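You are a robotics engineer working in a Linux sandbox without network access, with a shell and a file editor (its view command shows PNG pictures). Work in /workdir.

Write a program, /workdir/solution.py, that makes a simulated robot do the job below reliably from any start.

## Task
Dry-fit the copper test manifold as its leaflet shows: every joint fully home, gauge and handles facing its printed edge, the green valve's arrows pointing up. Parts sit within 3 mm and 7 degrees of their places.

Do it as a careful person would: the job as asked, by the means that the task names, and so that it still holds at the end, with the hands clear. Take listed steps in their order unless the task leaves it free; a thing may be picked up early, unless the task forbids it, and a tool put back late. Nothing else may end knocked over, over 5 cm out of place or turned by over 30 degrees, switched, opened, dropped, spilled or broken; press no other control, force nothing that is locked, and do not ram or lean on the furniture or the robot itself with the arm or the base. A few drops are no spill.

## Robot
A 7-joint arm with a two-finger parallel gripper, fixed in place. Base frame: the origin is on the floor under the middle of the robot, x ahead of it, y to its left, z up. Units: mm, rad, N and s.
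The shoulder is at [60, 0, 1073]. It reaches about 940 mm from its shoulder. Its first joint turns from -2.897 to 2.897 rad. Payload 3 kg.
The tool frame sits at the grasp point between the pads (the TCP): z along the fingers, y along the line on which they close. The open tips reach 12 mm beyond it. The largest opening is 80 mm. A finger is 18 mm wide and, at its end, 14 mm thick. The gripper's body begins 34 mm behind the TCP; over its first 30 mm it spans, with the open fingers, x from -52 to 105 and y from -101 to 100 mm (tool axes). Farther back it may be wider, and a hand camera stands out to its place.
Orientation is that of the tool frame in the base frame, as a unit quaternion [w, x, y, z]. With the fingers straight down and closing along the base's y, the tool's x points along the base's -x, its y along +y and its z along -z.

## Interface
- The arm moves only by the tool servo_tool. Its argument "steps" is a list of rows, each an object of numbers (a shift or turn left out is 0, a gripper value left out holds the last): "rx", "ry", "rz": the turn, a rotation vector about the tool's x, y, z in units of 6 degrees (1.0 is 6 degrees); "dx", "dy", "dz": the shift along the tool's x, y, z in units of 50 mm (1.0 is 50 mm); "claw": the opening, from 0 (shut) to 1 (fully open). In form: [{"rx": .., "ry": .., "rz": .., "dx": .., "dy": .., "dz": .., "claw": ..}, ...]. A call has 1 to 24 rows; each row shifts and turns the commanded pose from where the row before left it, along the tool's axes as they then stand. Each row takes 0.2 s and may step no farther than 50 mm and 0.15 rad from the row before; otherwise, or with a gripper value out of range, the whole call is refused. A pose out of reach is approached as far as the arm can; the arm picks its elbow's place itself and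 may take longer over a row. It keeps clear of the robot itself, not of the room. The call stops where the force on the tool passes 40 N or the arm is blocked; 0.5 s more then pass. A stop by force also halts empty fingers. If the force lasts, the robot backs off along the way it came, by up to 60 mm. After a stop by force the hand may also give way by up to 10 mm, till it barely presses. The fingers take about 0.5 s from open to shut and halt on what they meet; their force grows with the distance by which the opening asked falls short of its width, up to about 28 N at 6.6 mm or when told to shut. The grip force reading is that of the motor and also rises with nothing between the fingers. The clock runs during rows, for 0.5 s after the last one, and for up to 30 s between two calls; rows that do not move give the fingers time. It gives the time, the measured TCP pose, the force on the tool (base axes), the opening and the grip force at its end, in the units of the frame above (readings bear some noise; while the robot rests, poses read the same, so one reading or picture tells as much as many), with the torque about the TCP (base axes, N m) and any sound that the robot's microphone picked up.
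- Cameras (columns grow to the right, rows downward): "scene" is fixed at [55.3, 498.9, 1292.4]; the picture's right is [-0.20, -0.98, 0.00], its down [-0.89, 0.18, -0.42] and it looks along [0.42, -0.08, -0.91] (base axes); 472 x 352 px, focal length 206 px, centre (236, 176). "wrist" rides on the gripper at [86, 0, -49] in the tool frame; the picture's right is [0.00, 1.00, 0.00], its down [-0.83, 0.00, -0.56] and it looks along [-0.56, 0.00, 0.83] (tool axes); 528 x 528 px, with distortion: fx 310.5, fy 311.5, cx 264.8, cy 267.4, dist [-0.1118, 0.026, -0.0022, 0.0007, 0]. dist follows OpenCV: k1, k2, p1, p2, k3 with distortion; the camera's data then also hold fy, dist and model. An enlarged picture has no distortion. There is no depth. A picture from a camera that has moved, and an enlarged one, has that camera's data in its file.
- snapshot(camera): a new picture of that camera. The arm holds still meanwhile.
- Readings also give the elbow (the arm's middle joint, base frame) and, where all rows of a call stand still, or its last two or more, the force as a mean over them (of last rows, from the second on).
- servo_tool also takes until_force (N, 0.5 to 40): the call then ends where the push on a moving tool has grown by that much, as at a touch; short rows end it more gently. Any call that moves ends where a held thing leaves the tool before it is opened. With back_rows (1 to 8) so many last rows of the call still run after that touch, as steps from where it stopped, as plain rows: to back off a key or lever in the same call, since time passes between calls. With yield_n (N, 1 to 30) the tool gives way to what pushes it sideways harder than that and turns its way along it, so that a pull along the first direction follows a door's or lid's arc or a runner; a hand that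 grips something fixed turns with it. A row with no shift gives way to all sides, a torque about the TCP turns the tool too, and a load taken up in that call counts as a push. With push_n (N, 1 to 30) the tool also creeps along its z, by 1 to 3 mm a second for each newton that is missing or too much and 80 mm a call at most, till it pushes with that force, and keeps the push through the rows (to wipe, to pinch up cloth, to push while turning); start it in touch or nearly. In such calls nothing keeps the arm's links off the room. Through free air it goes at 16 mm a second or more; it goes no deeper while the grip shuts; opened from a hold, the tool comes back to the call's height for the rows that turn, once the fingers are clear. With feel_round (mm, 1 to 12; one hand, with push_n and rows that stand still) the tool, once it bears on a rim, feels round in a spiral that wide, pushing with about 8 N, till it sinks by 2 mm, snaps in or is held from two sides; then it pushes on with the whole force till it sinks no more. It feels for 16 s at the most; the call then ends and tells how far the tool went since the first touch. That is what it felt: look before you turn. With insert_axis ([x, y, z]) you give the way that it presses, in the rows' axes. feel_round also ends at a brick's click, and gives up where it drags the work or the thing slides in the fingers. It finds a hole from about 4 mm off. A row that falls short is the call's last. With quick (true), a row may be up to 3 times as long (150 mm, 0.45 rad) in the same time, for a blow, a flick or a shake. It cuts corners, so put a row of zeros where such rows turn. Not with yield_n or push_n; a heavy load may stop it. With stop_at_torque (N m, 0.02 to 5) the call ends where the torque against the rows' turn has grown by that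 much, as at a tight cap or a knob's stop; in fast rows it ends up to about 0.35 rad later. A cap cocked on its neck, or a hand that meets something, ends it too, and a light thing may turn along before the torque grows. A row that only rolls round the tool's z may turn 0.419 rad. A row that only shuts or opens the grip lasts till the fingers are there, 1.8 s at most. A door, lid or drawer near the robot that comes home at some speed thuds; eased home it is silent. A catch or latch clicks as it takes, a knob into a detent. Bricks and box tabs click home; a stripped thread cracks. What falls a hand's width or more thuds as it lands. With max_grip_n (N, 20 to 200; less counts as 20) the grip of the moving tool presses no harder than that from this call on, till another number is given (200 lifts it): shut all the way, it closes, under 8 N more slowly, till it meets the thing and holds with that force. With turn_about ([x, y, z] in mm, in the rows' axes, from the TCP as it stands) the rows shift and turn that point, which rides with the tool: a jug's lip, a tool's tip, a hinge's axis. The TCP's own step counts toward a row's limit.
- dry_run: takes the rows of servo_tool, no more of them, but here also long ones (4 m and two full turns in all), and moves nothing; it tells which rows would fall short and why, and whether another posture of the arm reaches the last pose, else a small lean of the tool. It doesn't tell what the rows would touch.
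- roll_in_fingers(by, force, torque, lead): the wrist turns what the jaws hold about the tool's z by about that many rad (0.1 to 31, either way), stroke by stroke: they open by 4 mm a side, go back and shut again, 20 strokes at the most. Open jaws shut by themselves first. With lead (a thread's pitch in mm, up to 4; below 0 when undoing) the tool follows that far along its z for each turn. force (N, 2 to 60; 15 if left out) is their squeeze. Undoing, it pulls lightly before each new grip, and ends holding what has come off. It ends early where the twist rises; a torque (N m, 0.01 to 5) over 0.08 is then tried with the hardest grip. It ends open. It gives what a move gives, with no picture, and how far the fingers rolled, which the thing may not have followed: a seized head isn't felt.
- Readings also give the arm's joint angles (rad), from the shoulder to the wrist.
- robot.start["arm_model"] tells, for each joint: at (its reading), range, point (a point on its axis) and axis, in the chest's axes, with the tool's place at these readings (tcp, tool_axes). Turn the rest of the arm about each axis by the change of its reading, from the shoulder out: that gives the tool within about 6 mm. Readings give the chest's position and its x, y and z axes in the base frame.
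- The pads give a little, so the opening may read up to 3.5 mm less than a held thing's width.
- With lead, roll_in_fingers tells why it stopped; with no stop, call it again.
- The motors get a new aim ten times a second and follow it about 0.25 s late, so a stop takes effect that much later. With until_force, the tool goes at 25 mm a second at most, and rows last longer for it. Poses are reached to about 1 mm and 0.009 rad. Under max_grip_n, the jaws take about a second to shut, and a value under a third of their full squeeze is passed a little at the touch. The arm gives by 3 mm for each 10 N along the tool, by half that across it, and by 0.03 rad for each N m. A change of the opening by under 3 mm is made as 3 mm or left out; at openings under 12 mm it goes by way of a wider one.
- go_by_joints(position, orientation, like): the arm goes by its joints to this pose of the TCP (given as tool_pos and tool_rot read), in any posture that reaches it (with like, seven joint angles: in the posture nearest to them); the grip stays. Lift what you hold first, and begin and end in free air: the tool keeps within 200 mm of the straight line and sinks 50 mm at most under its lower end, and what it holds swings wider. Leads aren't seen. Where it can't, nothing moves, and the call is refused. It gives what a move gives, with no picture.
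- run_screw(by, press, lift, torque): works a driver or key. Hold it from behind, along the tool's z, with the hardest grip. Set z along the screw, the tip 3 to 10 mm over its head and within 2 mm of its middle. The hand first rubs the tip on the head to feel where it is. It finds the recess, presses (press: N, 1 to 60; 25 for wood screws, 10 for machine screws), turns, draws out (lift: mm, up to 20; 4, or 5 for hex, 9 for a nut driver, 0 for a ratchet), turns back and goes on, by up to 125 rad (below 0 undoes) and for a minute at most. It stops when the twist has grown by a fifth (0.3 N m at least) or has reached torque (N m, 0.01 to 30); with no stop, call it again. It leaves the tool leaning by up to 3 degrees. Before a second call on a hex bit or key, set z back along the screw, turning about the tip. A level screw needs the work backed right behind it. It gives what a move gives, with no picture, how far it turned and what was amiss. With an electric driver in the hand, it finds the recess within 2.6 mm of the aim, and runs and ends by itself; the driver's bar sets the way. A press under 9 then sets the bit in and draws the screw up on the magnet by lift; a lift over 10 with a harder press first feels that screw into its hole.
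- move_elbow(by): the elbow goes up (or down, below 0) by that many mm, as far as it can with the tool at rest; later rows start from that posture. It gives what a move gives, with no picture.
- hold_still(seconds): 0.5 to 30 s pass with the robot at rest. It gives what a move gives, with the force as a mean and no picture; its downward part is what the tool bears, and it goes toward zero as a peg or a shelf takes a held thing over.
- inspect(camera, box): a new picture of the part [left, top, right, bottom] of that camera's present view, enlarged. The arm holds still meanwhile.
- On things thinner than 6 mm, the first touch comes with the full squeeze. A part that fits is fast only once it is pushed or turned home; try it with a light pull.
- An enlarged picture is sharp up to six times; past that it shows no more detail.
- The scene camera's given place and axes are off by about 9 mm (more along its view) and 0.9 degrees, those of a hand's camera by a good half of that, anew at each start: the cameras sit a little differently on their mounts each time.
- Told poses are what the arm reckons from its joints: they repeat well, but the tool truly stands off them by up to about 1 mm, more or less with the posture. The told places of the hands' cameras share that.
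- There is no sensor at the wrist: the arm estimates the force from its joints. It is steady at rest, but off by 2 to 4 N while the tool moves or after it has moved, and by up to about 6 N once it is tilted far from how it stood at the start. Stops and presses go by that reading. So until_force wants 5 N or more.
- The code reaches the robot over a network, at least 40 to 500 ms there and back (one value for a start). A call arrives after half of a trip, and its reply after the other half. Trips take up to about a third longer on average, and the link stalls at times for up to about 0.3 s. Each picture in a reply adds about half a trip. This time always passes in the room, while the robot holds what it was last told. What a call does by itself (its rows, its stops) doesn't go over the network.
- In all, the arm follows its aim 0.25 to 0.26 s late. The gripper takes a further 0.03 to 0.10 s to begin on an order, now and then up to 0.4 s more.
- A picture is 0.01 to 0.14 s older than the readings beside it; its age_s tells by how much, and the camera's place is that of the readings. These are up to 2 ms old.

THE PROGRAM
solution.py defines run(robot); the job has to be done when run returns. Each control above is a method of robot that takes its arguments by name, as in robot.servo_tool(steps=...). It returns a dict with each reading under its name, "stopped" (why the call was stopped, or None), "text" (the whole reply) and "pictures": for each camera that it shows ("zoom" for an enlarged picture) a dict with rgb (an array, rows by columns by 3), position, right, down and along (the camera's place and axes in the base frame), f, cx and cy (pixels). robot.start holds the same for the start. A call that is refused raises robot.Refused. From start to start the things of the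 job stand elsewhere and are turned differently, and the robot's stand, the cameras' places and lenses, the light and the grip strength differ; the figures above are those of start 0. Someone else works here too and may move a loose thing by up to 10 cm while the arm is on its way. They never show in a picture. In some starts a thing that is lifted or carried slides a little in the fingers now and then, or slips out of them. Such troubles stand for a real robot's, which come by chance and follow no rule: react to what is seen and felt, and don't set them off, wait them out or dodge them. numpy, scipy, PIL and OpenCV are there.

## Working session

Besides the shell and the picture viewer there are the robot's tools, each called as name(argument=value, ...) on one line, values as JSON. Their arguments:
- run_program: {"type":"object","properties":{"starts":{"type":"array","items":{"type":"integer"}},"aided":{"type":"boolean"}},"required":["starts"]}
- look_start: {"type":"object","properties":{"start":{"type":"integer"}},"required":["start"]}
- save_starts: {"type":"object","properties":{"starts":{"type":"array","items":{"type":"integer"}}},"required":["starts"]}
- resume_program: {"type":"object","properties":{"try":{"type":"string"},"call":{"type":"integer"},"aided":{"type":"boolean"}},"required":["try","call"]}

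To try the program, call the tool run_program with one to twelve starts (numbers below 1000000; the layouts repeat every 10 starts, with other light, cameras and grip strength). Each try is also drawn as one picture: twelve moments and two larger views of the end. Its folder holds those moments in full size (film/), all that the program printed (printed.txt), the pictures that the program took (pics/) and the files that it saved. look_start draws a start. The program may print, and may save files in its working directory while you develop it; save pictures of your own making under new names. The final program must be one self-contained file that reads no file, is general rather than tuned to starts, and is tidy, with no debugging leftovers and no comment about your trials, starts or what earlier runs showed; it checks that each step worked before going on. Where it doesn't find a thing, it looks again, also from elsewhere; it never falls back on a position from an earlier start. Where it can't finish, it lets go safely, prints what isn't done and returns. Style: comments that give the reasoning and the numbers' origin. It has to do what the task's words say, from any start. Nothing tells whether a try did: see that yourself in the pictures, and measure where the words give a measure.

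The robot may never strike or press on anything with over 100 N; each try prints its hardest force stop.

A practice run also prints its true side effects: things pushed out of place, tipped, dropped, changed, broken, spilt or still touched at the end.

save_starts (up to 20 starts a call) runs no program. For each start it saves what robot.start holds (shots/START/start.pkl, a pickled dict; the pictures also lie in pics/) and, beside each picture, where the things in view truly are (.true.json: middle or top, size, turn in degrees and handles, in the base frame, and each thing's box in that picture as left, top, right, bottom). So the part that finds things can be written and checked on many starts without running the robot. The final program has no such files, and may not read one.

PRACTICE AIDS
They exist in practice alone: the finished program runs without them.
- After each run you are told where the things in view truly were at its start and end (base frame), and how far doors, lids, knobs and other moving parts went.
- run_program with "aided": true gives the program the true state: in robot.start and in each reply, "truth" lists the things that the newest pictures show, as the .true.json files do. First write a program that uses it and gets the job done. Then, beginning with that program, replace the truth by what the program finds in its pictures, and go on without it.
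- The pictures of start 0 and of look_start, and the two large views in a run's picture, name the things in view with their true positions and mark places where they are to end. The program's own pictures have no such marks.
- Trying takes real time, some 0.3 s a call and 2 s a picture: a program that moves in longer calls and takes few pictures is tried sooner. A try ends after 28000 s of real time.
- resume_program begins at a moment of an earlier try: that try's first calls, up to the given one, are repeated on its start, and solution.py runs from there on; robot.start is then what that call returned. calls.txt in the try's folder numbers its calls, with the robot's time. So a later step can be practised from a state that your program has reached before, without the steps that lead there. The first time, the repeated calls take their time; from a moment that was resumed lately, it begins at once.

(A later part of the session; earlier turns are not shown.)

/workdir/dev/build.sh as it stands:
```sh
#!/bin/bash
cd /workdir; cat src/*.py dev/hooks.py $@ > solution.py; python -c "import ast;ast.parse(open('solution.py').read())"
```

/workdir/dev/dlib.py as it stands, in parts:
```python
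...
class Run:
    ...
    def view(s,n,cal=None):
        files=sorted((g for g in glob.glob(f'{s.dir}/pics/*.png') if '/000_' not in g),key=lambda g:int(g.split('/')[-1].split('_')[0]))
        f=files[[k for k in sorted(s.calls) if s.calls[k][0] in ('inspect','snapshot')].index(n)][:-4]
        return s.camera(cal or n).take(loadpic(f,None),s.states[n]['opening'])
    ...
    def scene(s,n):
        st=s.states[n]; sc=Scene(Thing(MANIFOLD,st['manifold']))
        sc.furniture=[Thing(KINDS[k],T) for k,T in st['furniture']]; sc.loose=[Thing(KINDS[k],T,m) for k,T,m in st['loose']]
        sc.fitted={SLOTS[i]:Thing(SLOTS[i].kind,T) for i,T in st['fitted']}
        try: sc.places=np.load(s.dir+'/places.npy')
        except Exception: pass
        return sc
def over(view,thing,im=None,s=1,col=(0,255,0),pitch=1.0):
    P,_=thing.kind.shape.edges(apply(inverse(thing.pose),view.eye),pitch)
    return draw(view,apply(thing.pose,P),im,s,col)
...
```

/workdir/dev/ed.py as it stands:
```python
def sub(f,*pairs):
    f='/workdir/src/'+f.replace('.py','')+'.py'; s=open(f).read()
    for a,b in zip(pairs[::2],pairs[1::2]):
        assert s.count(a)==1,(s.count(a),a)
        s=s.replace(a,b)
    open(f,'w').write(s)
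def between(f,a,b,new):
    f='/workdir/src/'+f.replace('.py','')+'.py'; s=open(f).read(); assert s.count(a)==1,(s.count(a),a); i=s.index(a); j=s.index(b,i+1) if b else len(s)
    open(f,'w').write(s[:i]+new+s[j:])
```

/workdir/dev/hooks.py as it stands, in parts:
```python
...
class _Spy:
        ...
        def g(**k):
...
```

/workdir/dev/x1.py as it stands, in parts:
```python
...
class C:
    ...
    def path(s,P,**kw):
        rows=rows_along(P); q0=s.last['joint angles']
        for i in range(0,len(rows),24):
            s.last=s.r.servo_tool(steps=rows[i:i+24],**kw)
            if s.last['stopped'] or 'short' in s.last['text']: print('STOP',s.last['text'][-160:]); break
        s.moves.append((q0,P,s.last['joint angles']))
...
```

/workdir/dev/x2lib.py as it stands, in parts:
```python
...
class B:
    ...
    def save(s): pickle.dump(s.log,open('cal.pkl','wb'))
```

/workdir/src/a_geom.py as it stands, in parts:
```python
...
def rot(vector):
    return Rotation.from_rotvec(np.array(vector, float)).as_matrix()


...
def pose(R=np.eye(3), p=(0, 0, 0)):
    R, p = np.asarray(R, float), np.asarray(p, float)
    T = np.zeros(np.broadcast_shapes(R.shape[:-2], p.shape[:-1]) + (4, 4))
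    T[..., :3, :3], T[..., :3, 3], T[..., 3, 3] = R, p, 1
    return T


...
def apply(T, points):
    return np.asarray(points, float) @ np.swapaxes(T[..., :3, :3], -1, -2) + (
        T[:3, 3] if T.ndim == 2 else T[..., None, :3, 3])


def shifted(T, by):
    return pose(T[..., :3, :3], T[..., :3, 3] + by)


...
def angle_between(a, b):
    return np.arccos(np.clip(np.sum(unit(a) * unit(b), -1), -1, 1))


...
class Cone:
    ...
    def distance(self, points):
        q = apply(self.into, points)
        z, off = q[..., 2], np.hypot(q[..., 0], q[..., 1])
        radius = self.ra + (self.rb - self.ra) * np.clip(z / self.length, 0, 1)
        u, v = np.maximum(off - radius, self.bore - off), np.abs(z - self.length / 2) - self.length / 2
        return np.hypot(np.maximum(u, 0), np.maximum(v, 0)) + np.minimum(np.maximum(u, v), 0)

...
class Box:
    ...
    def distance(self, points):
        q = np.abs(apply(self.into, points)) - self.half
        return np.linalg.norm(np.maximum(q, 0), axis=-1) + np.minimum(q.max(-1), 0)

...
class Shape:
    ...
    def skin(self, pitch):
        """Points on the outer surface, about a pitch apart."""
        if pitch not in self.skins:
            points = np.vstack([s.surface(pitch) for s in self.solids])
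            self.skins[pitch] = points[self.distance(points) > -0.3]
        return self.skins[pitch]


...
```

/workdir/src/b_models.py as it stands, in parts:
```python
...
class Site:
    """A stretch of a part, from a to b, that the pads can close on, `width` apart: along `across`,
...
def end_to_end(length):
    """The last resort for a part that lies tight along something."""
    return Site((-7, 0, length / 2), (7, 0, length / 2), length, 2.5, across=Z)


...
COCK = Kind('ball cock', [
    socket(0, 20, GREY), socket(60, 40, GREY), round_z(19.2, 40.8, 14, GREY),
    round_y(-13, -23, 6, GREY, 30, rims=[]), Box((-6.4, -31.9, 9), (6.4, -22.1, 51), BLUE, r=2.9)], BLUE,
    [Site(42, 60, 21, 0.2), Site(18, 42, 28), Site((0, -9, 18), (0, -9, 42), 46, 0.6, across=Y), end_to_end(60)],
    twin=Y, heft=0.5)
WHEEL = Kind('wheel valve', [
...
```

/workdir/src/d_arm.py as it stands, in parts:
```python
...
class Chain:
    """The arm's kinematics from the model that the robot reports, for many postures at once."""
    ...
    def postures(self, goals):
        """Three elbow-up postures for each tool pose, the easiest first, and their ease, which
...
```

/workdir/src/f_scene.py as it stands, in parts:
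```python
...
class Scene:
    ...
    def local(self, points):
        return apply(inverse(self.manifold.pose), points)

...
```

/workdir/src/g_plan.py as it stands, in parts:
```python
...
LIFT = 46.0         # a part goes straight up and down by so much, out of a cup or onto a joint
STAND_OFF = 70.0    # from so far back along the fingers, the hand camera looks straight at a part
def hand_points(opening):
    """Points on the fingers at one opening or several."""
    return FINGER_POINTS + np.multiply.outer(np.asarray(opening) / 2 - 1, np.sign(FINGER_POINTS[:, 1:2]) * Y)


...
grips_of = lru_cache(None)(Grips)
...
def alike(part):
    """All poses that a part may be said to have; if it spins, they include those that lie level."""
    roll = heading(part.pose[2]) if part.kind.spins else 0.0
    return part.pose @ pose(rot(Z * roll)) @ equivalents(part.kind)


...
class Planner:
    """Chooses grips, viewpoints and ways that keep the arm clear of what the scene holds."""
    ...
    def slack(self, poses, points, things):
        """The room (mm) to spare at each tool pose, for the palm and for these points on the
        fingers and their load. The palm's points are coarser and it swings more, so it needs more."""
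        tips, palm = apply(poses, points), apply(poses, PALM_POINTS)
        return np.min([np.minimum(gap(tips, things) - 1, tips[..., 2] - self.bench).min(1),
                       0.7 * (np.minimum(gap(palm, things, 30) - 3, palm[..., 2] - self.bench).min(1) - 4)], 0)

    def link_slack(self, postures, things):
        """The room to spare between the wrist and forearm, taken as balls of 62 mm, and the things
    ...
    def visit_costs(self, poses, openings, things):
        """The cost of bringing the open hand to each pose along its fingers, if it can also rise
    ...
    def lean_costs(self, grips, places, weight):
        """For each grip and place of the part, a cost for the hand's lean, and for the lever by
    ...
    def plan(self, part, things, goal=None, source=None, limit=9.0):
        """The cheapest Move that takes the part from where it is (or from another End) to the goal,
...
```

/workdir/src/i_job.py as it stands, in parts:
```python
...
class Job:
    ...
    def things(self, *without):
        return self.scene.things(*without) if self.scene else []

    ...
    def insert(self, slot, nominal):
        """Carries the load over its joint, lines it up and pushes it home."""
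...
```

```bash
cd /workdir; grep -n "examine ball cock\|furniture" runs/012_start21/log.txt | cut -c1-330 | head -6; sed -n 1,20p runs/012_start21/log.txt | cut -c1-200; ls runs/012_start21/pics | sed -n '95,112p' | tr '\n' ' '; grep -n "class Run" -A28 dev/dlib.py
```

```text
7:[54 133s] furniture ((pipe board [-315.  -60.] 0.64) (fittings board [341. -34.] 0.68) (leaflet [-73. 159.] 0.68)) 3201
92:[227 370s] examine ball cock [-26. -37.  49.] ((ball cock [-26. -37.  49.] 0.70 (((ball  310 0.73)) 1.90 0.67) T:[-0.6  0.3 -0.2] yaw -179.9 tilt 0/180))
106:[258 407s] examine ball cock [ 455. -132.   12.] ((ball cock [ 455. -132.   12.] 0.70 (((ball  504 0.70)) 2.00 0.90) T:[-0.4  0.7 -0. ] yaw -0.1 tilt 90/90))
108:[262 418s] examine ball cock [ 455. -132.   12.] ((ball cock [ 455. -132.   12.] 0.77 (((ball  637 0.77)) 2.00 0.95) T:[-0.3  0.6  0.1] yaw -0.2 tilt 90/90))
110:[266 431s] examine ball cock [ 455. -132.   12.] ((ball cock [ 455. -132.   12.] 0.81 (((ball  576 0.80)) 2.00 0.96) T:[-0.1  0.3  0. ] yaw -0.0 tilt 90/90))
112:[270 444s] examine ball cock [ 455. -132.   12.] ((ball cock [ 455. -132.   12.] 0.75 (((ball  571 0.75)) 2.00 0.91) T:[-0.5  0.5 -0.1] yaw 179.9 tilt 90/90))
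[11 10s] manifold [320.11 553.09 730.18] -46.18 1.27 1.19
[19 20s] manifold [319.66 553.66 729.63] -46.07 2.79 2.45
[54 56s] calibrate [ 5.47 -6.95  1.98] [-2.13  0.2  -1.8 ] [310.89 551.32 729.26] -45.00 0.75
[54 58s] calibrate [ 5.76 -6.16  1.24] [-1.35 -0.19 -1.86] [310.63 551.48 730.22] -45.00 0.78
[54 60s] calibrate [ 5.56 -5.62  1.28] [-0.1   0.16 -1.93] [310.62 551.49 730.2 ] -45.00 0.78
[54 60s] pads 0.81
[54 133s] furniture ((pipe board [-315.  -60.] 0.64) (fittings board [341. -34.] 0.68) (leaflet [-73. 159.] 0.68)) 3201
[54 133s]    ball cock [ 455. -132.   12.] 90 0.60
[54 133s]    ball cock [-26. -37.  49.] 0 0.58
[54 133s]    wheel valve [ 172. -124.   27.] 177 0.70
[54 133s]    check valve [420.  58.  47.] 0 0.74
[54 133s]    gauge [163.  66.  40.] 0 0.64
[54 133s]    return bend [-446.  -72.   33.] 1 0.87
[54 133s]    long riser [-370.   35.   92.] 0 0.86
[54 133s]    medium riser [-260.   35.   55.] 1 0.80
[54 133s]    short riser [-146.   70.   25.] 179 0.77
[54 133s]    short riser [-181.   77.   25.] 1 0.78
[54 133s]    medium riser [-315.   35.   55.] 1 0.78
[54 133s]    short riser [-288. -101.   43.] 1 0.71
[54 133s]    short riser [-202. -144.    8.] 91 0.87
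184_zoom.json 184_zoom.png 186_zoom.json 186_zoom.png 195_zoom.json 195_zoom.png 197_zoom.json 197_zoom.png 200_zoom.json 200_zoom.png 202_zoom.json 202_zoom.png 206_zoom.json 206_zoom.png 216_zoom.json 216_zoom.png 218_zoom.json 218_zoom.png 74:class Run:
75-    def __init__(s,name):
76-        s.dir=glob.glob(f'/workdir/runs/{name}*')[0]; s.states={}; s.calls={}
77-        with open(s.dir+'/states.pkl','rb') as h:
78-            while True:
79-                try: n,m,a,st=pickle.load(h)
80-                except EOFError: break
81-                s.states[n]=st; s.calls[n]=(m,a)
82-        s.start=pickle.load(open(s.dir+'/start.pkl','rb'))
83-    def camera(s,n):
84-        st=s.states[n]; c=Camera(st['in_tool']); c.error=st['error']; c.cast=st['cast']; return c
85-    def view(s,n,cal=None):
86-        files=sorted((g for g in glob.glob(f'{s.dir}/pics/*.png') if '/000_' not in g),key=lambda g:int(g.split('/')[-1].split('_')[0]))
87-        f=files[[k for k in sorted(s.calls) if s.calls[k][0] in ('inspect','snapshot')].index(n)][:-4]
88-        return s.camera(cal or n).take(loadpic(f,None),s.states[n]['opening'])
89-    def load(s,n):
90-        st=s.states[n]; return Thing(KINDS[st['held'][0]],st['tool']@st['held'][1])
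91-    def scene(s,n):
92-        st=s.states[n]; sc=Scene(Thing(MANIFOLD,st['manifold']))
93-        sc.furniture=[Thing(KINDS[k],T) for k,T in st['furniture']]; sc.loose=[Thing(KINDS[k],T,m) for k,T,m in st['loose']]
94-        sc.fitted={SLOTS[i]:Thing(SLOTS[i].kind,T) for i,T in st['fitted']}
95-        try: sc.places=np.load(s.dir+'/places.npy')
96-        except Exception: pass
97-        return sc
98-def over(view,thing,im=None,s=1,col=(0,255,0),pitch=1.0):
99-    P,_=thing.kind.shape.edges(apply(inverse(thing.pose),view.eye),pitch)
100-    return draw(view,apply(thing.pose,P),im,s,col)
101-def tr(t): return ''
```

```bash
cd /workdir; cat > dev/w.py <<'EOF'
import sys; sys.path.insert(0,'/workdir/dev')
from dlib import *
r=Run('012_start21'); ns=[n for n in r.calls if r.calls[n][0]=='inspect' and 250<n<263]; print(ns)
sc=r.scene(263); ims=[]
for n in ns[-2:]:
    v=r.view(n); im=None
    for t in sc.things():
        if t.distance(apply(sc.manifold.pose,(455,-132,12)))<100: im=over(v,t,im)
    ims.append(im)
Image.fromarray(np.hstack(ims)).save('/workdir/view/a.png')
print([(t.kind.name,sc.local(t.centre).round(),(sc.manifold.pose[:3,:3].T@t.pose[:3,:3]).round(2)) for t in sc.things() if t.distance(apply(sc.manifold.pose,(455,-132,12)))<100]); print(sc.local(np.array([60,0,1073])))
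EOF
python dev/w.py
```

```text
[251, 253, 256, 258, 260, 262]Traceback (most recent call last):
  File "/workdir/dev/w.py", line 10, in <module>
    Image.fromarray(np.hstack(ims)).save('/workdir/view/a.png')
    ^^^^^
NameError: name 'Image' is not defined. Did you mean: 'ndimage'?
```

View /workdir/view/a.png

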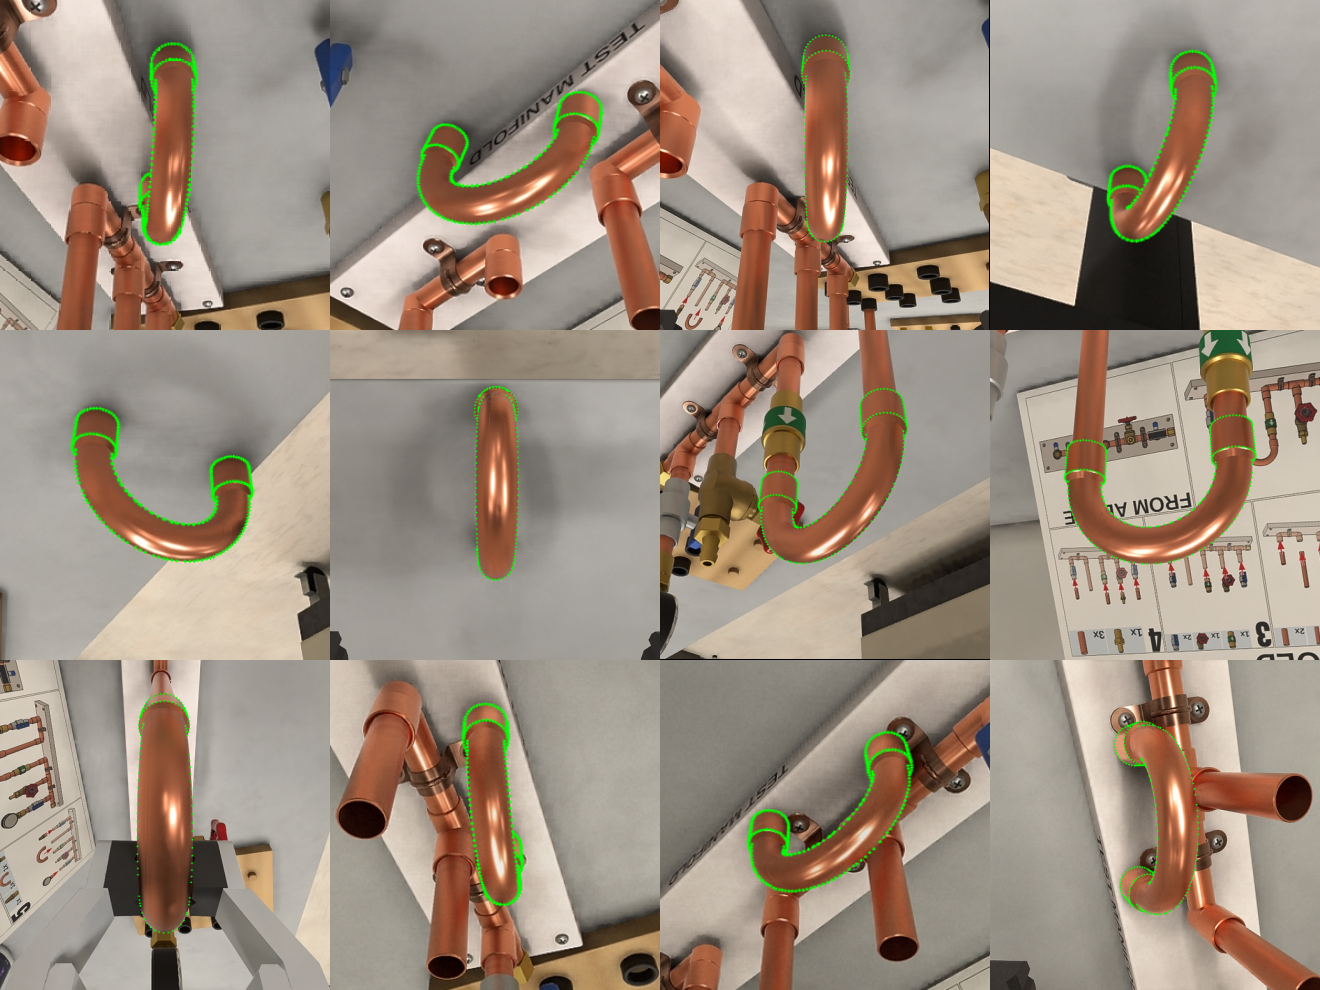

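```bash
cd /workdir; sed -i 's/^from dlib import \*/from dlib import *\nfrom PIL import Image/' dev/w.py; python dev/w.py
```

```text
[251, 253, 256, 258, 260, 262]
[('fittings board', array([341., -34.,  17.]), array([[ 1.  ,  0.06, -0.  ],
       [-0.06,  1.  ,  0.  ],
       [ 0.  , -0.  ,  1.  ]])), ('ball cock', array([ 455., -132.,   12.]), array([[ 0.02, -0.09,  1.  ],
       [ 0.23, -0.97, -0.1 ],
       [ 0.97,  0.23, -0.  ]]))]
[ 212.73 -567.18  342.8 ]
```

View /workdir/view/a.png

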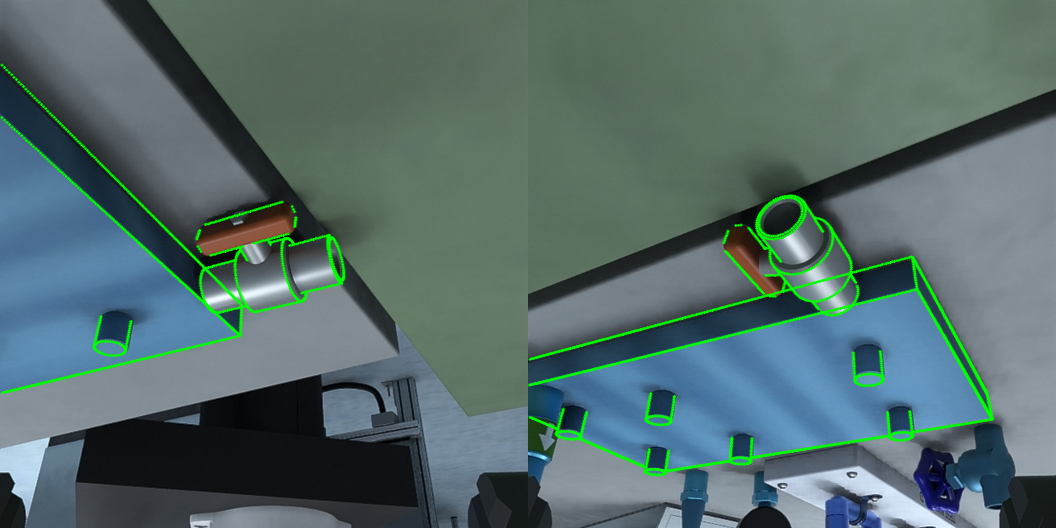

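```bash
cd /workdir; cat > dev/w.py <<'EOF'
import sys; sys.path.insert(0,'/workdir/dev')
from dlib import *
np.set_printoptions(precision=2,suppress=True,linewidth=220)
r=Run('012_start21'); sc=r.scene(263); pl=Planner(Chain(r.start)); pl.bench=sc.bench
part=[t for t in sc.loose if t.kind is COCK][0]; things=sc.things(part); g=grips_of(COCK); src=alike(part)
print('lowest',part.skin(3)[:,2].min()-sc.bench, part.pose[:3,3][2]-sc.bench)
c=pl.lean_costs(g,src,.5); I,J=np.nonzero(np.isfinite(c)); print(len(g.poses),len(I))
v=pl.visit_costs(src[J]@g.poses[I],g.openings[I],things); tot=g.costs[I]+c[I,J]; print(np.isfinite(v).sum(), np.sort(v+tot)[:5])
for k in np.argsort(tot)[:60:4]:
    T=src[J[k]]@g.poses[I[k]]; out=[]
    for back,up in ((0,0),(1,0),(0,1),(1,1)):
        m=shifted(T@pose(p=-back*STAND_OFF*Z),up*LIFT*Z); s=[pl.slack(m[None],hand_points(g.openings[I[k]]),x)[0] for x in [[]]+[[t] for t in things]]; out.append(f'{min(s):.1f} {(["bench"]+[t.kind.name[:7] for t in things])[np.argmin(s)]}')
    q,e=pl.chain.postures(np.array([T,T@pose(p=-STAND_OFF*Z)]))
    print(round(tot[k],1),g.widths[I[k]],g.poses[I[k]][:3,3],round(np.degrees(angle_between(T[:3,2],-Z))),out,e[:,0],pl.link_slack(q[:,0],things).round())
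print(pl.plan(part,things))
EOF
python dev/w.py
```

```text
lowest -0.21471507010244295 13.837540944813668
3838 507
0 [inf inf inf inf inf]
0.6 46.0 [ 0.   -9.   27.86] 13 ['-10.2 bench', '15.9 check v', '16.9 fitting', '64.5 fitting'] [0.5 0.5] [130. 198.]
0.6 46.0 [ 0.   -9.   32.14] 13 ['-10.2 bench', '18.8 check v', '18.1 fitting', '65.7 fitting'] [0.5 0.5] [130. 198.]
0.8 46.0 [ 0.   -9.   36.43] 13 ['-10.2 bench', '17.3 check v', '16.9 fitting', '64.5 fitting'] [0.5 0.5] [130. 198.]
0.8 46.0 [ 0.   -9.   23.57] 13 ['-10.2 bench', '17.3 check v', '16.9 fitting', '64.5 fitting'] [0.5 0.5] [130. 198.]
0.8 46.0 [ 3.   -9.   27.86] 13 ['-7.3 bench', '15.4 check v', '19.0 fitting', '66.6 fitting'] [0.5 0.5] [133. 201.]
0.8 46.0 [-3.   -9.   27.86] 13 ['-7.3 bench', '17.8 check v', '19.0 fitting', '66.6 fitting'] [0.5 0.5] [133. 201.]
0.8 46.0 [-3.   -9.   32.14] 17 ['-8.8 bench', '19.2 check v', '16.8 fitting', '63.5 fitting'] [0.5 0.5] [127. 191.]
0.8 46.0 [ 3.   -9.   32.14] 17 ['-8.8 bench', '18.9 check v', '16.7 fitting', '63.5 fitting'] [0.5 0.5] [127. 191.]
0.8 46.0 [-3.   -9.   32.14] 18 ['-8.8 bench', '34.5 fitting', '20.0 fitting', '62.3 fitting'] [0.5 0.5] [128. 195.]
0.8 46.0 [ 3.   -9.   32.14] 18 ['-8.8 bench', '34.5 fitting', '21.1 fitting', '62.3 fitting'] [0.5 0.5] [128. 195.]
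0.8 46.0 [-3.   -9.   36.43] 17 ['-8.8 bench', '20.0 check v', '16.8 fitting', '63.5 fitting'] [0.5 0.5] [127. 192.]
0.8 46.0 [ 3.   -9.   36.43] 18 ['-8.8 bench', '34.5 fitting', '21.4 fitting', '62.3 fitting'] [0.5 0.5] [128. 195.]
0.9 46.0 [-5.6  -9.   32.14] 13 ['-4.8 bench', '28.3 fitting', '21.9 fitting', '69.5 fitting'] [0.5 0.5] [135. 203.]
0.9 46.0 [ 5.6  -9.   32.14] 13 ['-4.8 bench', '17.6 check v', '20.4 check v', '68.3 fitting'] [0.5 0.5] [135. 203.]
0.9 46.0 [-3.   -9.   36.43] 13 ['-7.3 bench', '16.2 check v', '19.0 fitting', '66.6 fitting'] [0.5 0.5] [133. 201.]
None
```

```bash
cd /workdir; cat > dev/e1.py <<'EOF'
import sys; sys.path.insert(0,'/workdir/dev')
from ed import *
sub('b_models','''    [Site(42, 60, 21, 0.2), Site(18, 42, 28), Site((0, -9, 18), (0, -9, 42), 46, 0.6, across=Y), end_to_end(60)],
    twin=Y, heft=0.5)''','''    [Site(42, 60, 21, 0.2), Site(18, 42, 28), end_to_end(60)]
    # Across body and handle; a cock that lies rests on its handle, 13 degrees off level.
    + [Site((0, -9, 18), (0, -9, 42), 46.5, 0.6 + abs(tilt), across=rot(Z * tilt) @ Y) for tilt in (0, 0.22, -0.22)],
    twin=Y, heft=0.5)''')
EOF
python dev/e1.py; python dev/w.py | head -8; grep -n "MISHAP" -B6 -A6 runs/012_start28/log.txt | cut -c1-260 | head -50
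```

```text
lowest -0.21471507010244295 13.837540944813668
5234 873
248 [1.34 1.34 1.34 1.34 1.34]
0.6 46.5 [ 0.   -9.   27.86] 13 ['-10.3 bench', '15.9 check v', '16.9 fitting', '64.5 fitting'] [0.5 0.5] [130. 198.]
0.6 46.5 [ 0.   -9.   32.14] 13 ['-10.3 bench', '18.8 check v', '18.1 fitting', '65.7 fitting'] [0.5 0.5] [130. 198.]
0.8 46.5 [ 0.   -9.   36.43] 13 ['-10.3 bench', '19.5 check v', '18.1 fitting', '65.7 fitting'] [0.5 0.5] [130. 198.]
0.8 46.5 [ 0.   -9.   23.57] 13 ['-10.3 bench', '19.5 check v', '18.1 fitting', '65.7 fitting'] [0.5 0.5] [130. 198.]
0.8 46.5 [ 3.   -9.   27.86] 13 ['-7.4 bench', '15.4 check v', '19.0 fitting', '66.6 fitting'] [0.5 0.5] [133. 201.]
37-[79 160s] examine short riser [-261.  132.   25.] ((short riser [-260.  132.   25.] 0.75 (((short 584 0.75)) 2.00 0.87) T:[-0.2 -0.5 -0.5] yaw - tilt 0/0))
38-[79 160s] move True 0.17 16.00 [-0. -0. 44.] lean (0 0)
39-[84 165s] pick [-0.09  0.21  0.09] 0.79 0.83 1.00 0.74 T:[-0.1 -0.7 -0.6] yaw - tilt 0/0
40-[88 167s] grip 15.20 16.00 [0.62 0.05 0.28]
41-[91 172s]   reply stopped in row 17: the held thing left the tool; the commanded pose is now the measured one heard: thud
42-stopped in row 17: the held thing left the tool; the commanded pose is now the measured one
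43:[91 172s] MISHAP the short riser slipped out of the fingers
44-[101 185s] search_near ((short riser [-12.  96.   8.] 0.86))
45-[105 195s] examine short riser [-12.  96.   8.] ((short riser [-11.  97.   8.] 0.86 (((short 565 0.87)) 2.00 0.88) T:[-0.8 -0.2 -0.3] yaw - tilt 90/90))
46-[105 200s] move False 5.25 50.00 [ -2. -25.  10.] lean (11 26)
47-[110 206s] pick [ 0.02  0.15 -0.06] 0.87 0.95 1.00 0.96 T:[-0.8 -0.4 -0.2] yaw - tilt 90/90
48-[114 209s] grip 49.00 50.00 [-0.23  0.3  -0.02]
49-[119 216s] load [-0.94  0.    0.22] [ 0.02 -0.22 -0.09] 0.98 0.98
50-[119 216s]     T:[-0.6 -0.7  0.7] yaw - tilt 90/90
51-[121 219s] put [-0.36 -0.4  -0.91]
52-[128 226s] examine short riser [  50. -160.    7.] ((short riser [  51. -161.    8.] 0.88 (((short 520 0.87)) 2.00 0.86) T:[-0.3  0.2 -0.2] yaw - tilt 90/90))
53-[128 226s] move True 3.89 16.00 [28. -0. 40.] lean (45 45)
54-[130 229s] pick [-0.06  0.03 -0.35] 0.55 0.01 1.00 0.00 T:[-29.2 -55.8   0.2] yaw - tilt 90/90
55:[130 229s] MISHAP the short riser has been moved
56-[135 236s] examine short riser [  51. -161.    8.] ((short riser [ 107. -190.    8.] 0.87 (((short 627 0.85)) 2.00 0.89) T:[-0.6  0.2 -0.3] yaw - tilt 90/90))
57-[135 240s] move False 2.10 16.00 [-21.  -0.   8.] lean (0 0)
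58-[138 244s] pick [-0.13  0.12 -0.23] 0.88 0.92 1.00 0.82 T:[-0.5  0.1 -0.1] yaw - tilt 90/90
59-[142 247s] grip 14.40 16.00 [-0.72 -0.29 -0.58]
60-[149 255s] load [-0.75  0.06 -0.12] [-0.02  0.3  -0.04] 0.97 0.97
61-[149 255s]     T:[-1.   0.  -0.7] yaw - tilt 90/90
```

```bash
cd /workdir; bash dev/build.sh; grep -n "MISHAP" -B3 -A3 runs/012_start42/log.txt | cut -c1-300 | head -12; grep -n "MISHAP" -B4 -A3 runs/012_start20/log.txt | cut -c1-300 | head -12
```

```text
218-[501 643s] ===== the silencer over socket 5 950.60
219-[506 648s] examine silencer [277. -21.  43.] ()
220-[515 662s] search_near ((silencer [277. -21.  43.] 0.80))
221:[515 662s] MISHAP the silencer is not where it was seen
222-[519 667s] examine silencer [277. -21.  43.] ((silencer [278. -21.  43.] 0.73 (((silen 421 0.73) (silen 83 0.32)) 1.80 0.89) T:[-0.8 -0.8 -0.4] yaw - tilt 0/1))
223-[519 667s] move True 0.83 24.00 [-5. -0. 23.] lean (12 11)
224-[522 669s] pick [-0.34  0.39 -0.21] 0.59 0.71 1.00 0.88 T:[-0.5 -1.2 -0.2] yaw - tilt 0/1
224-[481 634s] put [ 0.01 -0.15 -0.74]
225-[488 639s] examine silencer [ 130. -150.   11.] ((silencer [ 132. -149.   11.] 0.69 (((silen 712 0.83) (silen 217 0.22)) 2.00 0.93) T:[-0.  -0.8 -0.2] yaw - tilt 98/98))
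226-[488 640s] move True 4.33 24.00 [17. -0. 12.] lean (20 79)
227-[491 642s] pick [ 0.14  0.31 -0.99] 0.55 0.02 1.00 0.00 T:[-23.1  52.9   0.8] yaw - tilt 98/98
228:[491 642s] MISHAP the silencer has been moved
229-[495 646s] examine silencer [ 132. -149.   11.] ((silencer [  52. -117.   12.] 0.54 (((silen 635 0.63) (silen 229 0.32)) 1.90 0.93) T:[ 0.3  0.2 -0.4] yaw - tilt 98/93))
230-[495 649s] move True 6.83 21.00 [-5. -0.  8.] lean (15 90)
231-[499 654s] pick [ 0.02  1.01 -1.4 ] 0.58 0.50 1.00 0.88 T:[ 0.3 -0.8  1. ] yaw - tilt 98/96
```

run_program(starts=[21,23,24,26,27,29], aided=true)

```text
start 21: the program ran to its end; ended at 1232 s after 590 calls; force stops 0; side effects: none; picture: runs/013_start21/film.png
truly, at the start (base frame, mm): short copper riser middle [66.0, 592.0, 738.0], turned -135.0 degrees; blue ball cock middle [266.0, 544.0, 779.0], turned 162.0 degrees; short copper riser middle [225.0, 615.0, 774.0], turned -116.0 degrees; manifold gauge middle [473.0, 483.0, 770.0], turned 178.0 degrees; medium copper riser middle [152.0, 760.0, 785.0], turned -45.0 degrees; wheel valve middle [344.0, 342.0, 757.0], turned 163.0 degrees; hose tail middle [78.0, 545.0, 755.0], turned -53.0 degrees; medium copper riser middle [113.0, 799.0, 785.0], turned -45.0 degrees; check valve middle [648.0, 296.0, 777.0], turned 132.0 degrees; short copper riser middle [237.0, 734.0, 755.0], turned 47.0 degrees; return bend middle [-56.0, 817.0, 763.0], turned 82.0 degrees; long copper riser middle [74.0, 838.0, 821.0], turned -45.0 degrees; short copper riser middle [257.0, 704.0, 755.0], turned 28.0 degrees; blue ball cock middle [539.0, 137.0, 742.0], turned 39.0 degrees; short copper riser middle [36.0, 684.0, 773.0], turned 4.0 degrees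; air silencer middle [535.0, 497.0, 755.0], turned 31.0 degrees
truly, at the end (base frame, mm): short copper riser middle [311.0, 552.0, 894.0], turned 96.0 degrees; blue ball cock middle [198.0, 651.0, 834.0], turned -45.0 degrees; short copper riser middle [416.0, 445.0, 871.0], turned 17.0 degrees; manifold gauge middle [202.0, 657.0, 918.0], turned -45.0 degrees; medium copper riser middle [258.0, 604.0, 810.0], turned -107.0 degrees; wheel valve middle [241.0, 586.0, 856.0], turned -45.0 degrees; hose tail middle [256.0, 602.0, 892.0], turned -61.0 degrees; medium copper riser middle [311.0, 552.0, 809.0], turned -8.0 degrees; check valve middle [311.0, 552.0, 858.0], turned -179.0 degrees; short copper riser middle [205.0, 658.0, 797.0], turned 17.0 degrees; return bend middle [338.0, 525.0, 934.0], turned 135.0 degrees; long copper riser middle [364.0, 499.0, 845.0], turned -58.0 degrees; short copper riser middle [417.0, 445.0, 797.0], turned -6.0 degrees; blue ball cock middle [410.0, 439.0, 834.0], turned -44.0 degrees; short copper riser middle [203.0, 658.0, 871.0], turned -51.0 degrees; air silencer middle [415.0, 444.0, 903.0], turned 46.0 degrees
231 MISHAP the ball cock has been moved
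The manifold is dry-fitted and checked.
fitted 16 calls 590 real 782 cpu 150

start 23: the program ran to its end; ended at 1210 s after 601 calls; force stops 0; side effects: none; picture: runs/013_start23/film.png
truly, at the start (base frame, mm): short copper riser middle [667.0, 527.0, 755.0], turned 35.0 degrees; blue ball cock middle [464.0, 106.0, 760.0], turned 128.0 degrees; short copper riser middle [516.0, 585.0, 755.0], turned -134.0 degrees; manifold gauge middle [677.0, -32.0, 770.0], turned 105.0 degrees; medium copper riser middle [646.0, 422.0, 785.0], turned -79.0 degrees; wheel valve middle [637.0, -114.0, 765.0], turned -62.0 degrees; hose tail middle [428.0, 573.0, 740.0], turned 17.0 degrees; medium copper riser middle [636.0, 476.0, 785.0], turned -79.0 degrees; check valve middle [608.0, -256.0, 759.0], turned -3.0 degrees; short copper riser middle [381.0, 298.0, 755.0], turned 74.0 degrees; return bend middle [559.0, 140.0, 774.0], turned 70.0 degrees; long copper riser middle [626.0, 531.0, 821.0], turned -79.0 degrees; short copper riser middle [680.0, 284.0, 755.0], turned -157.0 degrees; blue ball cock middle [732.0, -247.0, 760.0], turned 17.0 degrees; short copper riser middle [680.0, 582.0, 755.0], turned -34.0 degrees; air silencer middle [650.0, 117.0, 774.0], turned 85.0 degrees
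truly, at the end (base frame, mm): short copper riser middle [609.0, 320.0, 871.0], turned 20.0 degrees; blue ball cock middle [600.0, 320.0, 834.0], turned -90.0 degrees; manifold gauge middle [608.0, 321.0, 918.0], turned -90.0 degrees; medium copper riser middle [609.0, 245.0, 810.0], turned -54.0 degrees; wheel valve middle [585.0, 244.0, 856.0], turned -88.0 degrees; hose tail middle [607.0, 244.0, 892.0], turned 28.0 degrees; medium copper riser middle [610.0, 170.0, 809.0], turned -131.0 degrees; check valve middle [610.0, 170.0, 858.0], turned -136.0 degrees; short copper riser middle [610.0, 170.0, 894.0], turned 95.0 degrees; return bend middle [610.0, 132.0, 934.0], turned 90.0 degrees; long copper riser middle [610.0, 95.0, 845.0], turned -57.0 degrees; blue ball cock middle [600.0, 20.0, 834.0], turned -90.0 degrees; air silencer middle [608.0, 20.0, 903.0], turned 74.0 degrees; manifold leaflet middle [822.0, 166.0, 863.0], turned -87.0 degrees; fittings board middle [509.0, -138.0, 747.0], turned -87.0 degrees
The manifold is dry-fitted and checked.
fitted 16 calls 601 real 748 cpu 133

start 24: the program ran to its end; ended at 1004 s after 407 calls; force stops 0; side effects: none; picture: runs/013_start24/film.png
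truly, at the start (base frame, mm): short copper riser middle [302.0, 476.0, 755.0], turned -7.0 degrees; blue ball cock middle [558.0, 29.0, 760.0], turned -57.0 degrees; short copper riser middle [1.0, 724.0, 755.0], turned -132.0 degrees; manifold gauge middle [510.0, 99.0, 788.0], turned 86.0 degrees; medium copper riser middle [244.0, 718.0, 785.0], turned -38.0 degrees; wheel valve middle [670.0, 144.0, 748.0], turned -107.0 degrees; hose tail middle [279.0, 698.0, 755.0], turned 115.0 degrees; medium copper riser middle [201.0, 752.0, 785.0], turned -38.0 degrees; check valve middle [339.0, 335.0, 759.0], turned 99.0 degrees; short copper riser middle [-8.0, 518.0, 755.0], turned -148.0 degrees; return bend middle [194.0, 494.0, 763.0], turned 107.0 degrees; long copper riser middle [157.0, 785.0, 821.0], turned -38.0 degrees; short copper riser middle [288.0, 546.0, 774.0], turned 147.0 degrees; blue ball cock middle [391.0, 189.0, 760.0], turned 37.0 degrees; short copper riser middle [-35.0, 595.0, 755.0], turned -100.0 degrees; air silencer middle [583.0, 456.0, 755.0], turned 118.0 degrees
truly, at the end (base frame, mm): blue ball cock middle [269.0, 580.0, 834.0], turned -45.0 degrees; short copper riser middle [1.0, 724.0, 755.0], turned -132.0 degrees; manifold gauge middle [510.0, 99.0, 788.0], turned 86.0 degrees; medium copper riser middle [329.0, 534.0, 809.0], turned -32.0 degrees; wheel valve middle [670.0, 144.0, 748.0], turned -107.0 degrees; hose tail middle [279.0, 698.0, 755.0], turned 115.0 degrees; medium copper riser middle [382.0, 481.0, 809.0], turned -70.0 degrees; check valve middle [339.0, 335.0, 759.0], turned 99.0 degrees; short copper riser middle [-8.0, 518.0, 755.0], turned -148.0 degrees; return bend middle [190.0, 431.0, 763.0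], turned 45.0 degrees; long copper riser middle [435.0, 428.0, 845.0], turned 34.0 degrees; short copper riser middle [488.0, 375.0, 797.0], turned 84.0 degrees; blue ball cock middle [481.0, 368.0, 834.0], turned -45.0 degrees; short copper riser middle [-35.0, 595.0, 755.0], turned -100.0 degrees; air silencer middle [583.0, 456.0, 755.0], turned 118.0 degrees; fittings board middle [568.0, 222.0, 747.0], turned -41.0 degrees
282 MISHAP the wheel valve is not where it was seen
295 MISHAP the wheel valve is not where it was seen
Stopped, since no wheel valve can be found.
Not done: the wheel valve over socket 2, the check valve over socket 3, the short riser over socket 1, the short riser over socket 5, the hose tail over socket 2, the short riser over socket 3, the silencer over socket 5, the gauge over socket 1, the return bend over socket 3 and 4.
fitted 7 calls 407 real 675 cpu 179

start 26: the program ran to its end; ended at 552 s after 224 calls; force stops 0; side effects: none; picture: runs/013_start26/film.png
truly, at the start (base frame, mm): blue ball cock middle [199.0, 365.0, 760.0], turned -72.0 degrees; manifold gauge middle [604.0, 222.0, 788.0], turned 69.0 degrees; medium copper riser middle [231.0, 749.0, 785.0], turned -51.0 degrees; wheel valve middle [538.0, 59.0, 757.0], turned -14.0 degrees; hose tail middle [-12.0, 797.0, 755.0], turned -52.0 degrees; medium copper riser middle [196.0, 792.0, 785.0], turned -51.0 degrees; check valve middle [269.0, 273.0, 759.0], turned -120.0 degrees; short copper riser middle [280.0, 383.0, 755.0], turned 26.0 degrees; return bend middle [45.0, 568.0, 763.0], turned -163.0 degrees; long copper riser middle [162.0, 835.0, 821.0], turned -51.0 degrees; short copper riser middle [93.0, 665.0, 773.0], turned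 -176.0 degrees; blue ball cock middle [408.0, 284.0, 760.0], turned -23.0 degrees; short copper riser middle [114.0, 829.0, 773.0], turned 0.0 degrees; air silencer middle [320.0, 345.0, 755.0], turned -72.0 degrees; fittings board middle [530.0, 247.0, 747.0], turned -45.0 degrees; manifold leaflet middle [502.0, 741.0, 863.0], turned -47.0 degrees
truly, at the end (base frame, mm): blue ball cock middle [199.0, 365.0, 760.0], turned -72.0 degrees; short copper riser middle [93.0, 511.0, 755.0], turned -60.0 degrees; medium copper riser middle [293.0, 569.0, 809.0], turned -29.0 degrees; hose tail middle [-12.0, 797.0, 755.0], turned -52.0 degrees; medium copper riser middle [257.0, 833.0, 738.0], turned 64.0 degrees; check valve middle [269.0, 273.0, 759.0], turned -120.0 degrees; short copper riser middle [240.0, 622.0, 797.0], turned 101.0 degrees; return bend middle [45.0, 568.0, 763.0], turned -163.0 degrees; long copper riser middle [162.0, 835.0, 821.0], turned -51.0 degrees; blue ball cock middle [408.0, 284.0, 760.0], turned -23.0 degrees; short copper riser middle [114.0, 829.0, 773.0], turned 0.0 degrees; air silencer middle [320.0, 345.0, 755.0], turned -72.0 degrees; pipe board middle [122.0, 732.0, 747.0], turned -51.0 degrees; manifold leaflet middle [502.0, 741.0, 863.0], turned -47.0 degrees
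158 MISHAP the medium riser slipped out of the fingers
171 MISHAP the hand cannot get at the medium riser
174 MISHAP the hand cannot get at the medium riser
178 MISHAP the hand cannot get at the medium riser
182 MISHAP the hand cannot get at the medium riser
185 MISHAP the hand cannot get at the medium riser
189 MISHAP the hand cannot get at the medium riser
193 MISHAP the hand cannot get at the medium riser
196 MISHAP the hand cannot get at the medium riser
200 MISHAP the hand cannot get at the medium riser
204 MISHAP the hand cannot get at the medium riser
207 MISHAP the hand cannot get at the medium riser
211 MISHAP the hand cannot get at the medium riser
215 MISHAP the hand cannot get at the medium riser
219 MISHAP the hand cannot get at the medium riser
223 MISHAP the hand cannot get at the medium riser
Stopped, since the medium riser over socket 3 could not be fitted.
Not done: the medium riser over socket 3, the long riser over socket 4, the ball cock over socket 1, the ball cock over socket 5, the wheel valve over socket 2, the check valve over socket 3, the short riser over socket 1, the short riser over socket 5, the hose tail over socket 2, the short riser over socket 3, the silencer over socket 5, the gauge over socket 1, the return bend over socket 3 and 4.
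fitted 3 calls 224 real 510 cpu 186

start 27: the program ran to its end; ended at 1255 s after 489 calls; force stops 0; side effects: none; picture: runs/013_start27/film.png
truly, at the start (base frame, mm): short copper riser middle [536.0, 628.0, 755.0], turned -76.0 degrees; blue ball cock middle [567.0, 28.0, 760.0], turned 8.0 degrees; short copper riser middle [435.0, 545.0, 755.0], turned 12.0 degrees; manifold gauge middle [506.0, -65.0, 788.0], turned 91.0 degrees; medium copper riser middle [695.0, 480.0, 785.0], turned -90.0 degrees; wheel valve middle [745.0, 55.0, 757.0], turned 13.0 degrees; hose tail middle [545.0, 426.0, 755.0], turned 143.0 degrees; medium copper riser middle [695.0, 535.0, 785.0], turned -90.0 degrees; check valve middle [721.0, 154.0, 759.0], turned -31.0 degrees; short copper riser middle [676.0, 324.0, 774.0], turned 38.0 degrees; return bend middle [447.0, 308.0, 763.0], turned 167.0 degrees; long copper riser middle [695.0, 590.0, 821.0], turned -90.0 degrees; short copper riser middle [628.0, 314.0, 774.0], turned 178.0 degrees; blue ball cock middle [428.0, 144.0, 760.0], turned 72.0 degrees; air silencer middle [513.0, -152.0, 773.0], turned 112.0 degrees; fittings board middle [624.0, -107.0, 747.0], turned -86.0 degrees
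truly, at the end (base frame, mm): short copper riser middle [659.0, 70.0, 871.0], turned -102.0 degrees; blue ball cock middle [650.0, 370.0, 834.0], turned -91.0 degrees; short copper riser middle [659.0, 371.0, 871.0], turned 123.0 degrees; manifold gauge middle [506.0, -65.0, 788.0], turned 91.0 degrees; medium copper riser middle [659.0, 295.0, 809.0], turned 28.0 degrees; wheel valve middle [635.0, 295.0, 856.0], turned -88.0 degrees; hose tail middle [657.0, 295.0, 892.0], turned 25.0 degrees; medium copper riser middle [660.0, 220.0, 809.0], turned -50.0 degrees; check valve middle [660.0, 220.0, 858.0], turned 39.0 degrees; short copper riser middle [660.0, 70.0, 797.0], turned -58.0 degrees; return bend middle [447.0, 308.0, 763.0], turned 167.0 degrees; long copper riser middle [660.0, 145.0, 845.0], turned -43.0 degrees; short copper riser middle [660.0, 370.0, 797.0], turned -71.0 degrees; blue ball cock middle [650.0, 70.0, 834.0], turned -90.0 degrees; short copper riser middle [749.0, 547.0, 755.0], turned 165.0 degrees; air silencer middle [513.0, -152.0, 773.0], turned 112.0 degrees
410 MISHAP the hand cannot get at the short riser
418 MISHAP the short riser has been moved
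423 MISHAP the hand cannot get at the short riser
432 MISHAP the arm fell short of a pose
436 MISHAP the hand cannot get at the short riser
440 MISHAP the hand cannot get at the short riser
444 MISHAP the hand cannot get at the short riser
450 MISHAP the short riser has been moved
455 MISHAP the hand cannot get at the short riser
459 MISHAP the hand cannot get at the short riser
463 MISHAP the hand cannot get at the short riser
469 MISHAP the short riser has been moved
476 MISHAP the short riser has been moved
481 MISHAP the hand cannot get at the short riser
485 MISHAP the hand cannot get at the short riser
488 MISHAP the hand cannot get at the short riser
Stopped, since the short riser over socket 3 could not be fitted.
Not done: the short riser over socket 3, the silencer over socket 5, the gauge over socket 1, the return bend over socket 3 and 4.
fitted 12 calls 489 real 1034 cpu 456

start 29: the program ran to its end; ended at 1187 s after 590 calls; force stops 0; side effects: none; picture: runs/013_start29/film.png
truly, at the start (base frame, mm): short copper riser middle [534.0, 316.0, 774.0], turned 162.0 degrees; blue ball cock middle [390.0, 45.0, 760.0], turned -158.0 degrees; short copper riser middle [403.0, 177.0, 755.0], turned -33.0 degrees; manifold gauge middle [602.0, -24.0, 789.0], turned 124.0 degrees; medium copper riser middle [577.0, 360.0, 785.0], turned -82.0 degrees; wheel valve middle [319.0, -121.0, 757.0], turned 157.0 degrees; hose tail middle [341.0, 358.0, 755.0], turned 13.0 degrees; medium copper riser middle [569.0, 414.0, 785.0], turned -82.0 degrees; check valve middle [469.0, -26.0, 759.0], turned -2.0 degrees; short copper riser middle [313.0, 401.0, 755.0], turned -2.0 degrees; return bend middle [471.0, 587.0, 763.0],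 turned 149.0 degrees; long copper riser middle [561.0, 469.0, 821.0], turned -82.0 degrees; short copper riser middle [527.0, 32.0, 774.0], turned 89.0 degrees; blue ball cock middle [478.0, -330.0, 760.0], turned 95.0 degrees; short copper riser middle [591.0, 551.0, 755.0], turned -118.0 degrees; air silencer middle [685.0, 73.0, 755.0], turned -89.0 degrees
truly, at the end (base frame, mm): blue ball cock middle [550.0, -30.0, 834.0], turned -88.0 degrees; short copper riser middle [559.0, 271.0, 871.0], turned -37.0 degrees; manifold gauge middle [558.0, 271.0, 918.0], turned -91.0 degrees; medium copper riser middle [560.0, 195.0, 810.0], turned -85.0 degrees; wheel valve middle [535.0, 195.0, 856.0], turned -91.0 degrees; hose tail middle [557.0, 195.0, 892.0], turned -3.0 degrees; medium copper riser middle [560.0, 120.0, 809.0], turned -128.0 degrees; check valve middle [560.0, 120.0, 858.0], turned 173.0 degrees; short copper riser middle [560.0, 120.0, 894.0], turned -33.0 degrees; return bend middle [560.0, 82.0, 934.0], turned -90.0 degrees; long copper riser middle [560.0, 45.0, 845.0], turned -85.0 degrees; short copper riser middle [560.0, 270.0, 797.0], turned -174.0 degrees; blue ball cock middle [551.0, 270.0, 834.0], turned -91.0 degrees; air silencer middle [558.0, -29.0, 903.0], turned 138.0 degrees; manifold leaflet middle [825.0, 109.0, 863.0], turned -88.0 degrees; fittings board middle [500.0, -200.0, 747.0], turned -90.0 degrees
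The manifold is dry-fitted and checked.
fitted 16 calls 590 real 726 cpu 128
```

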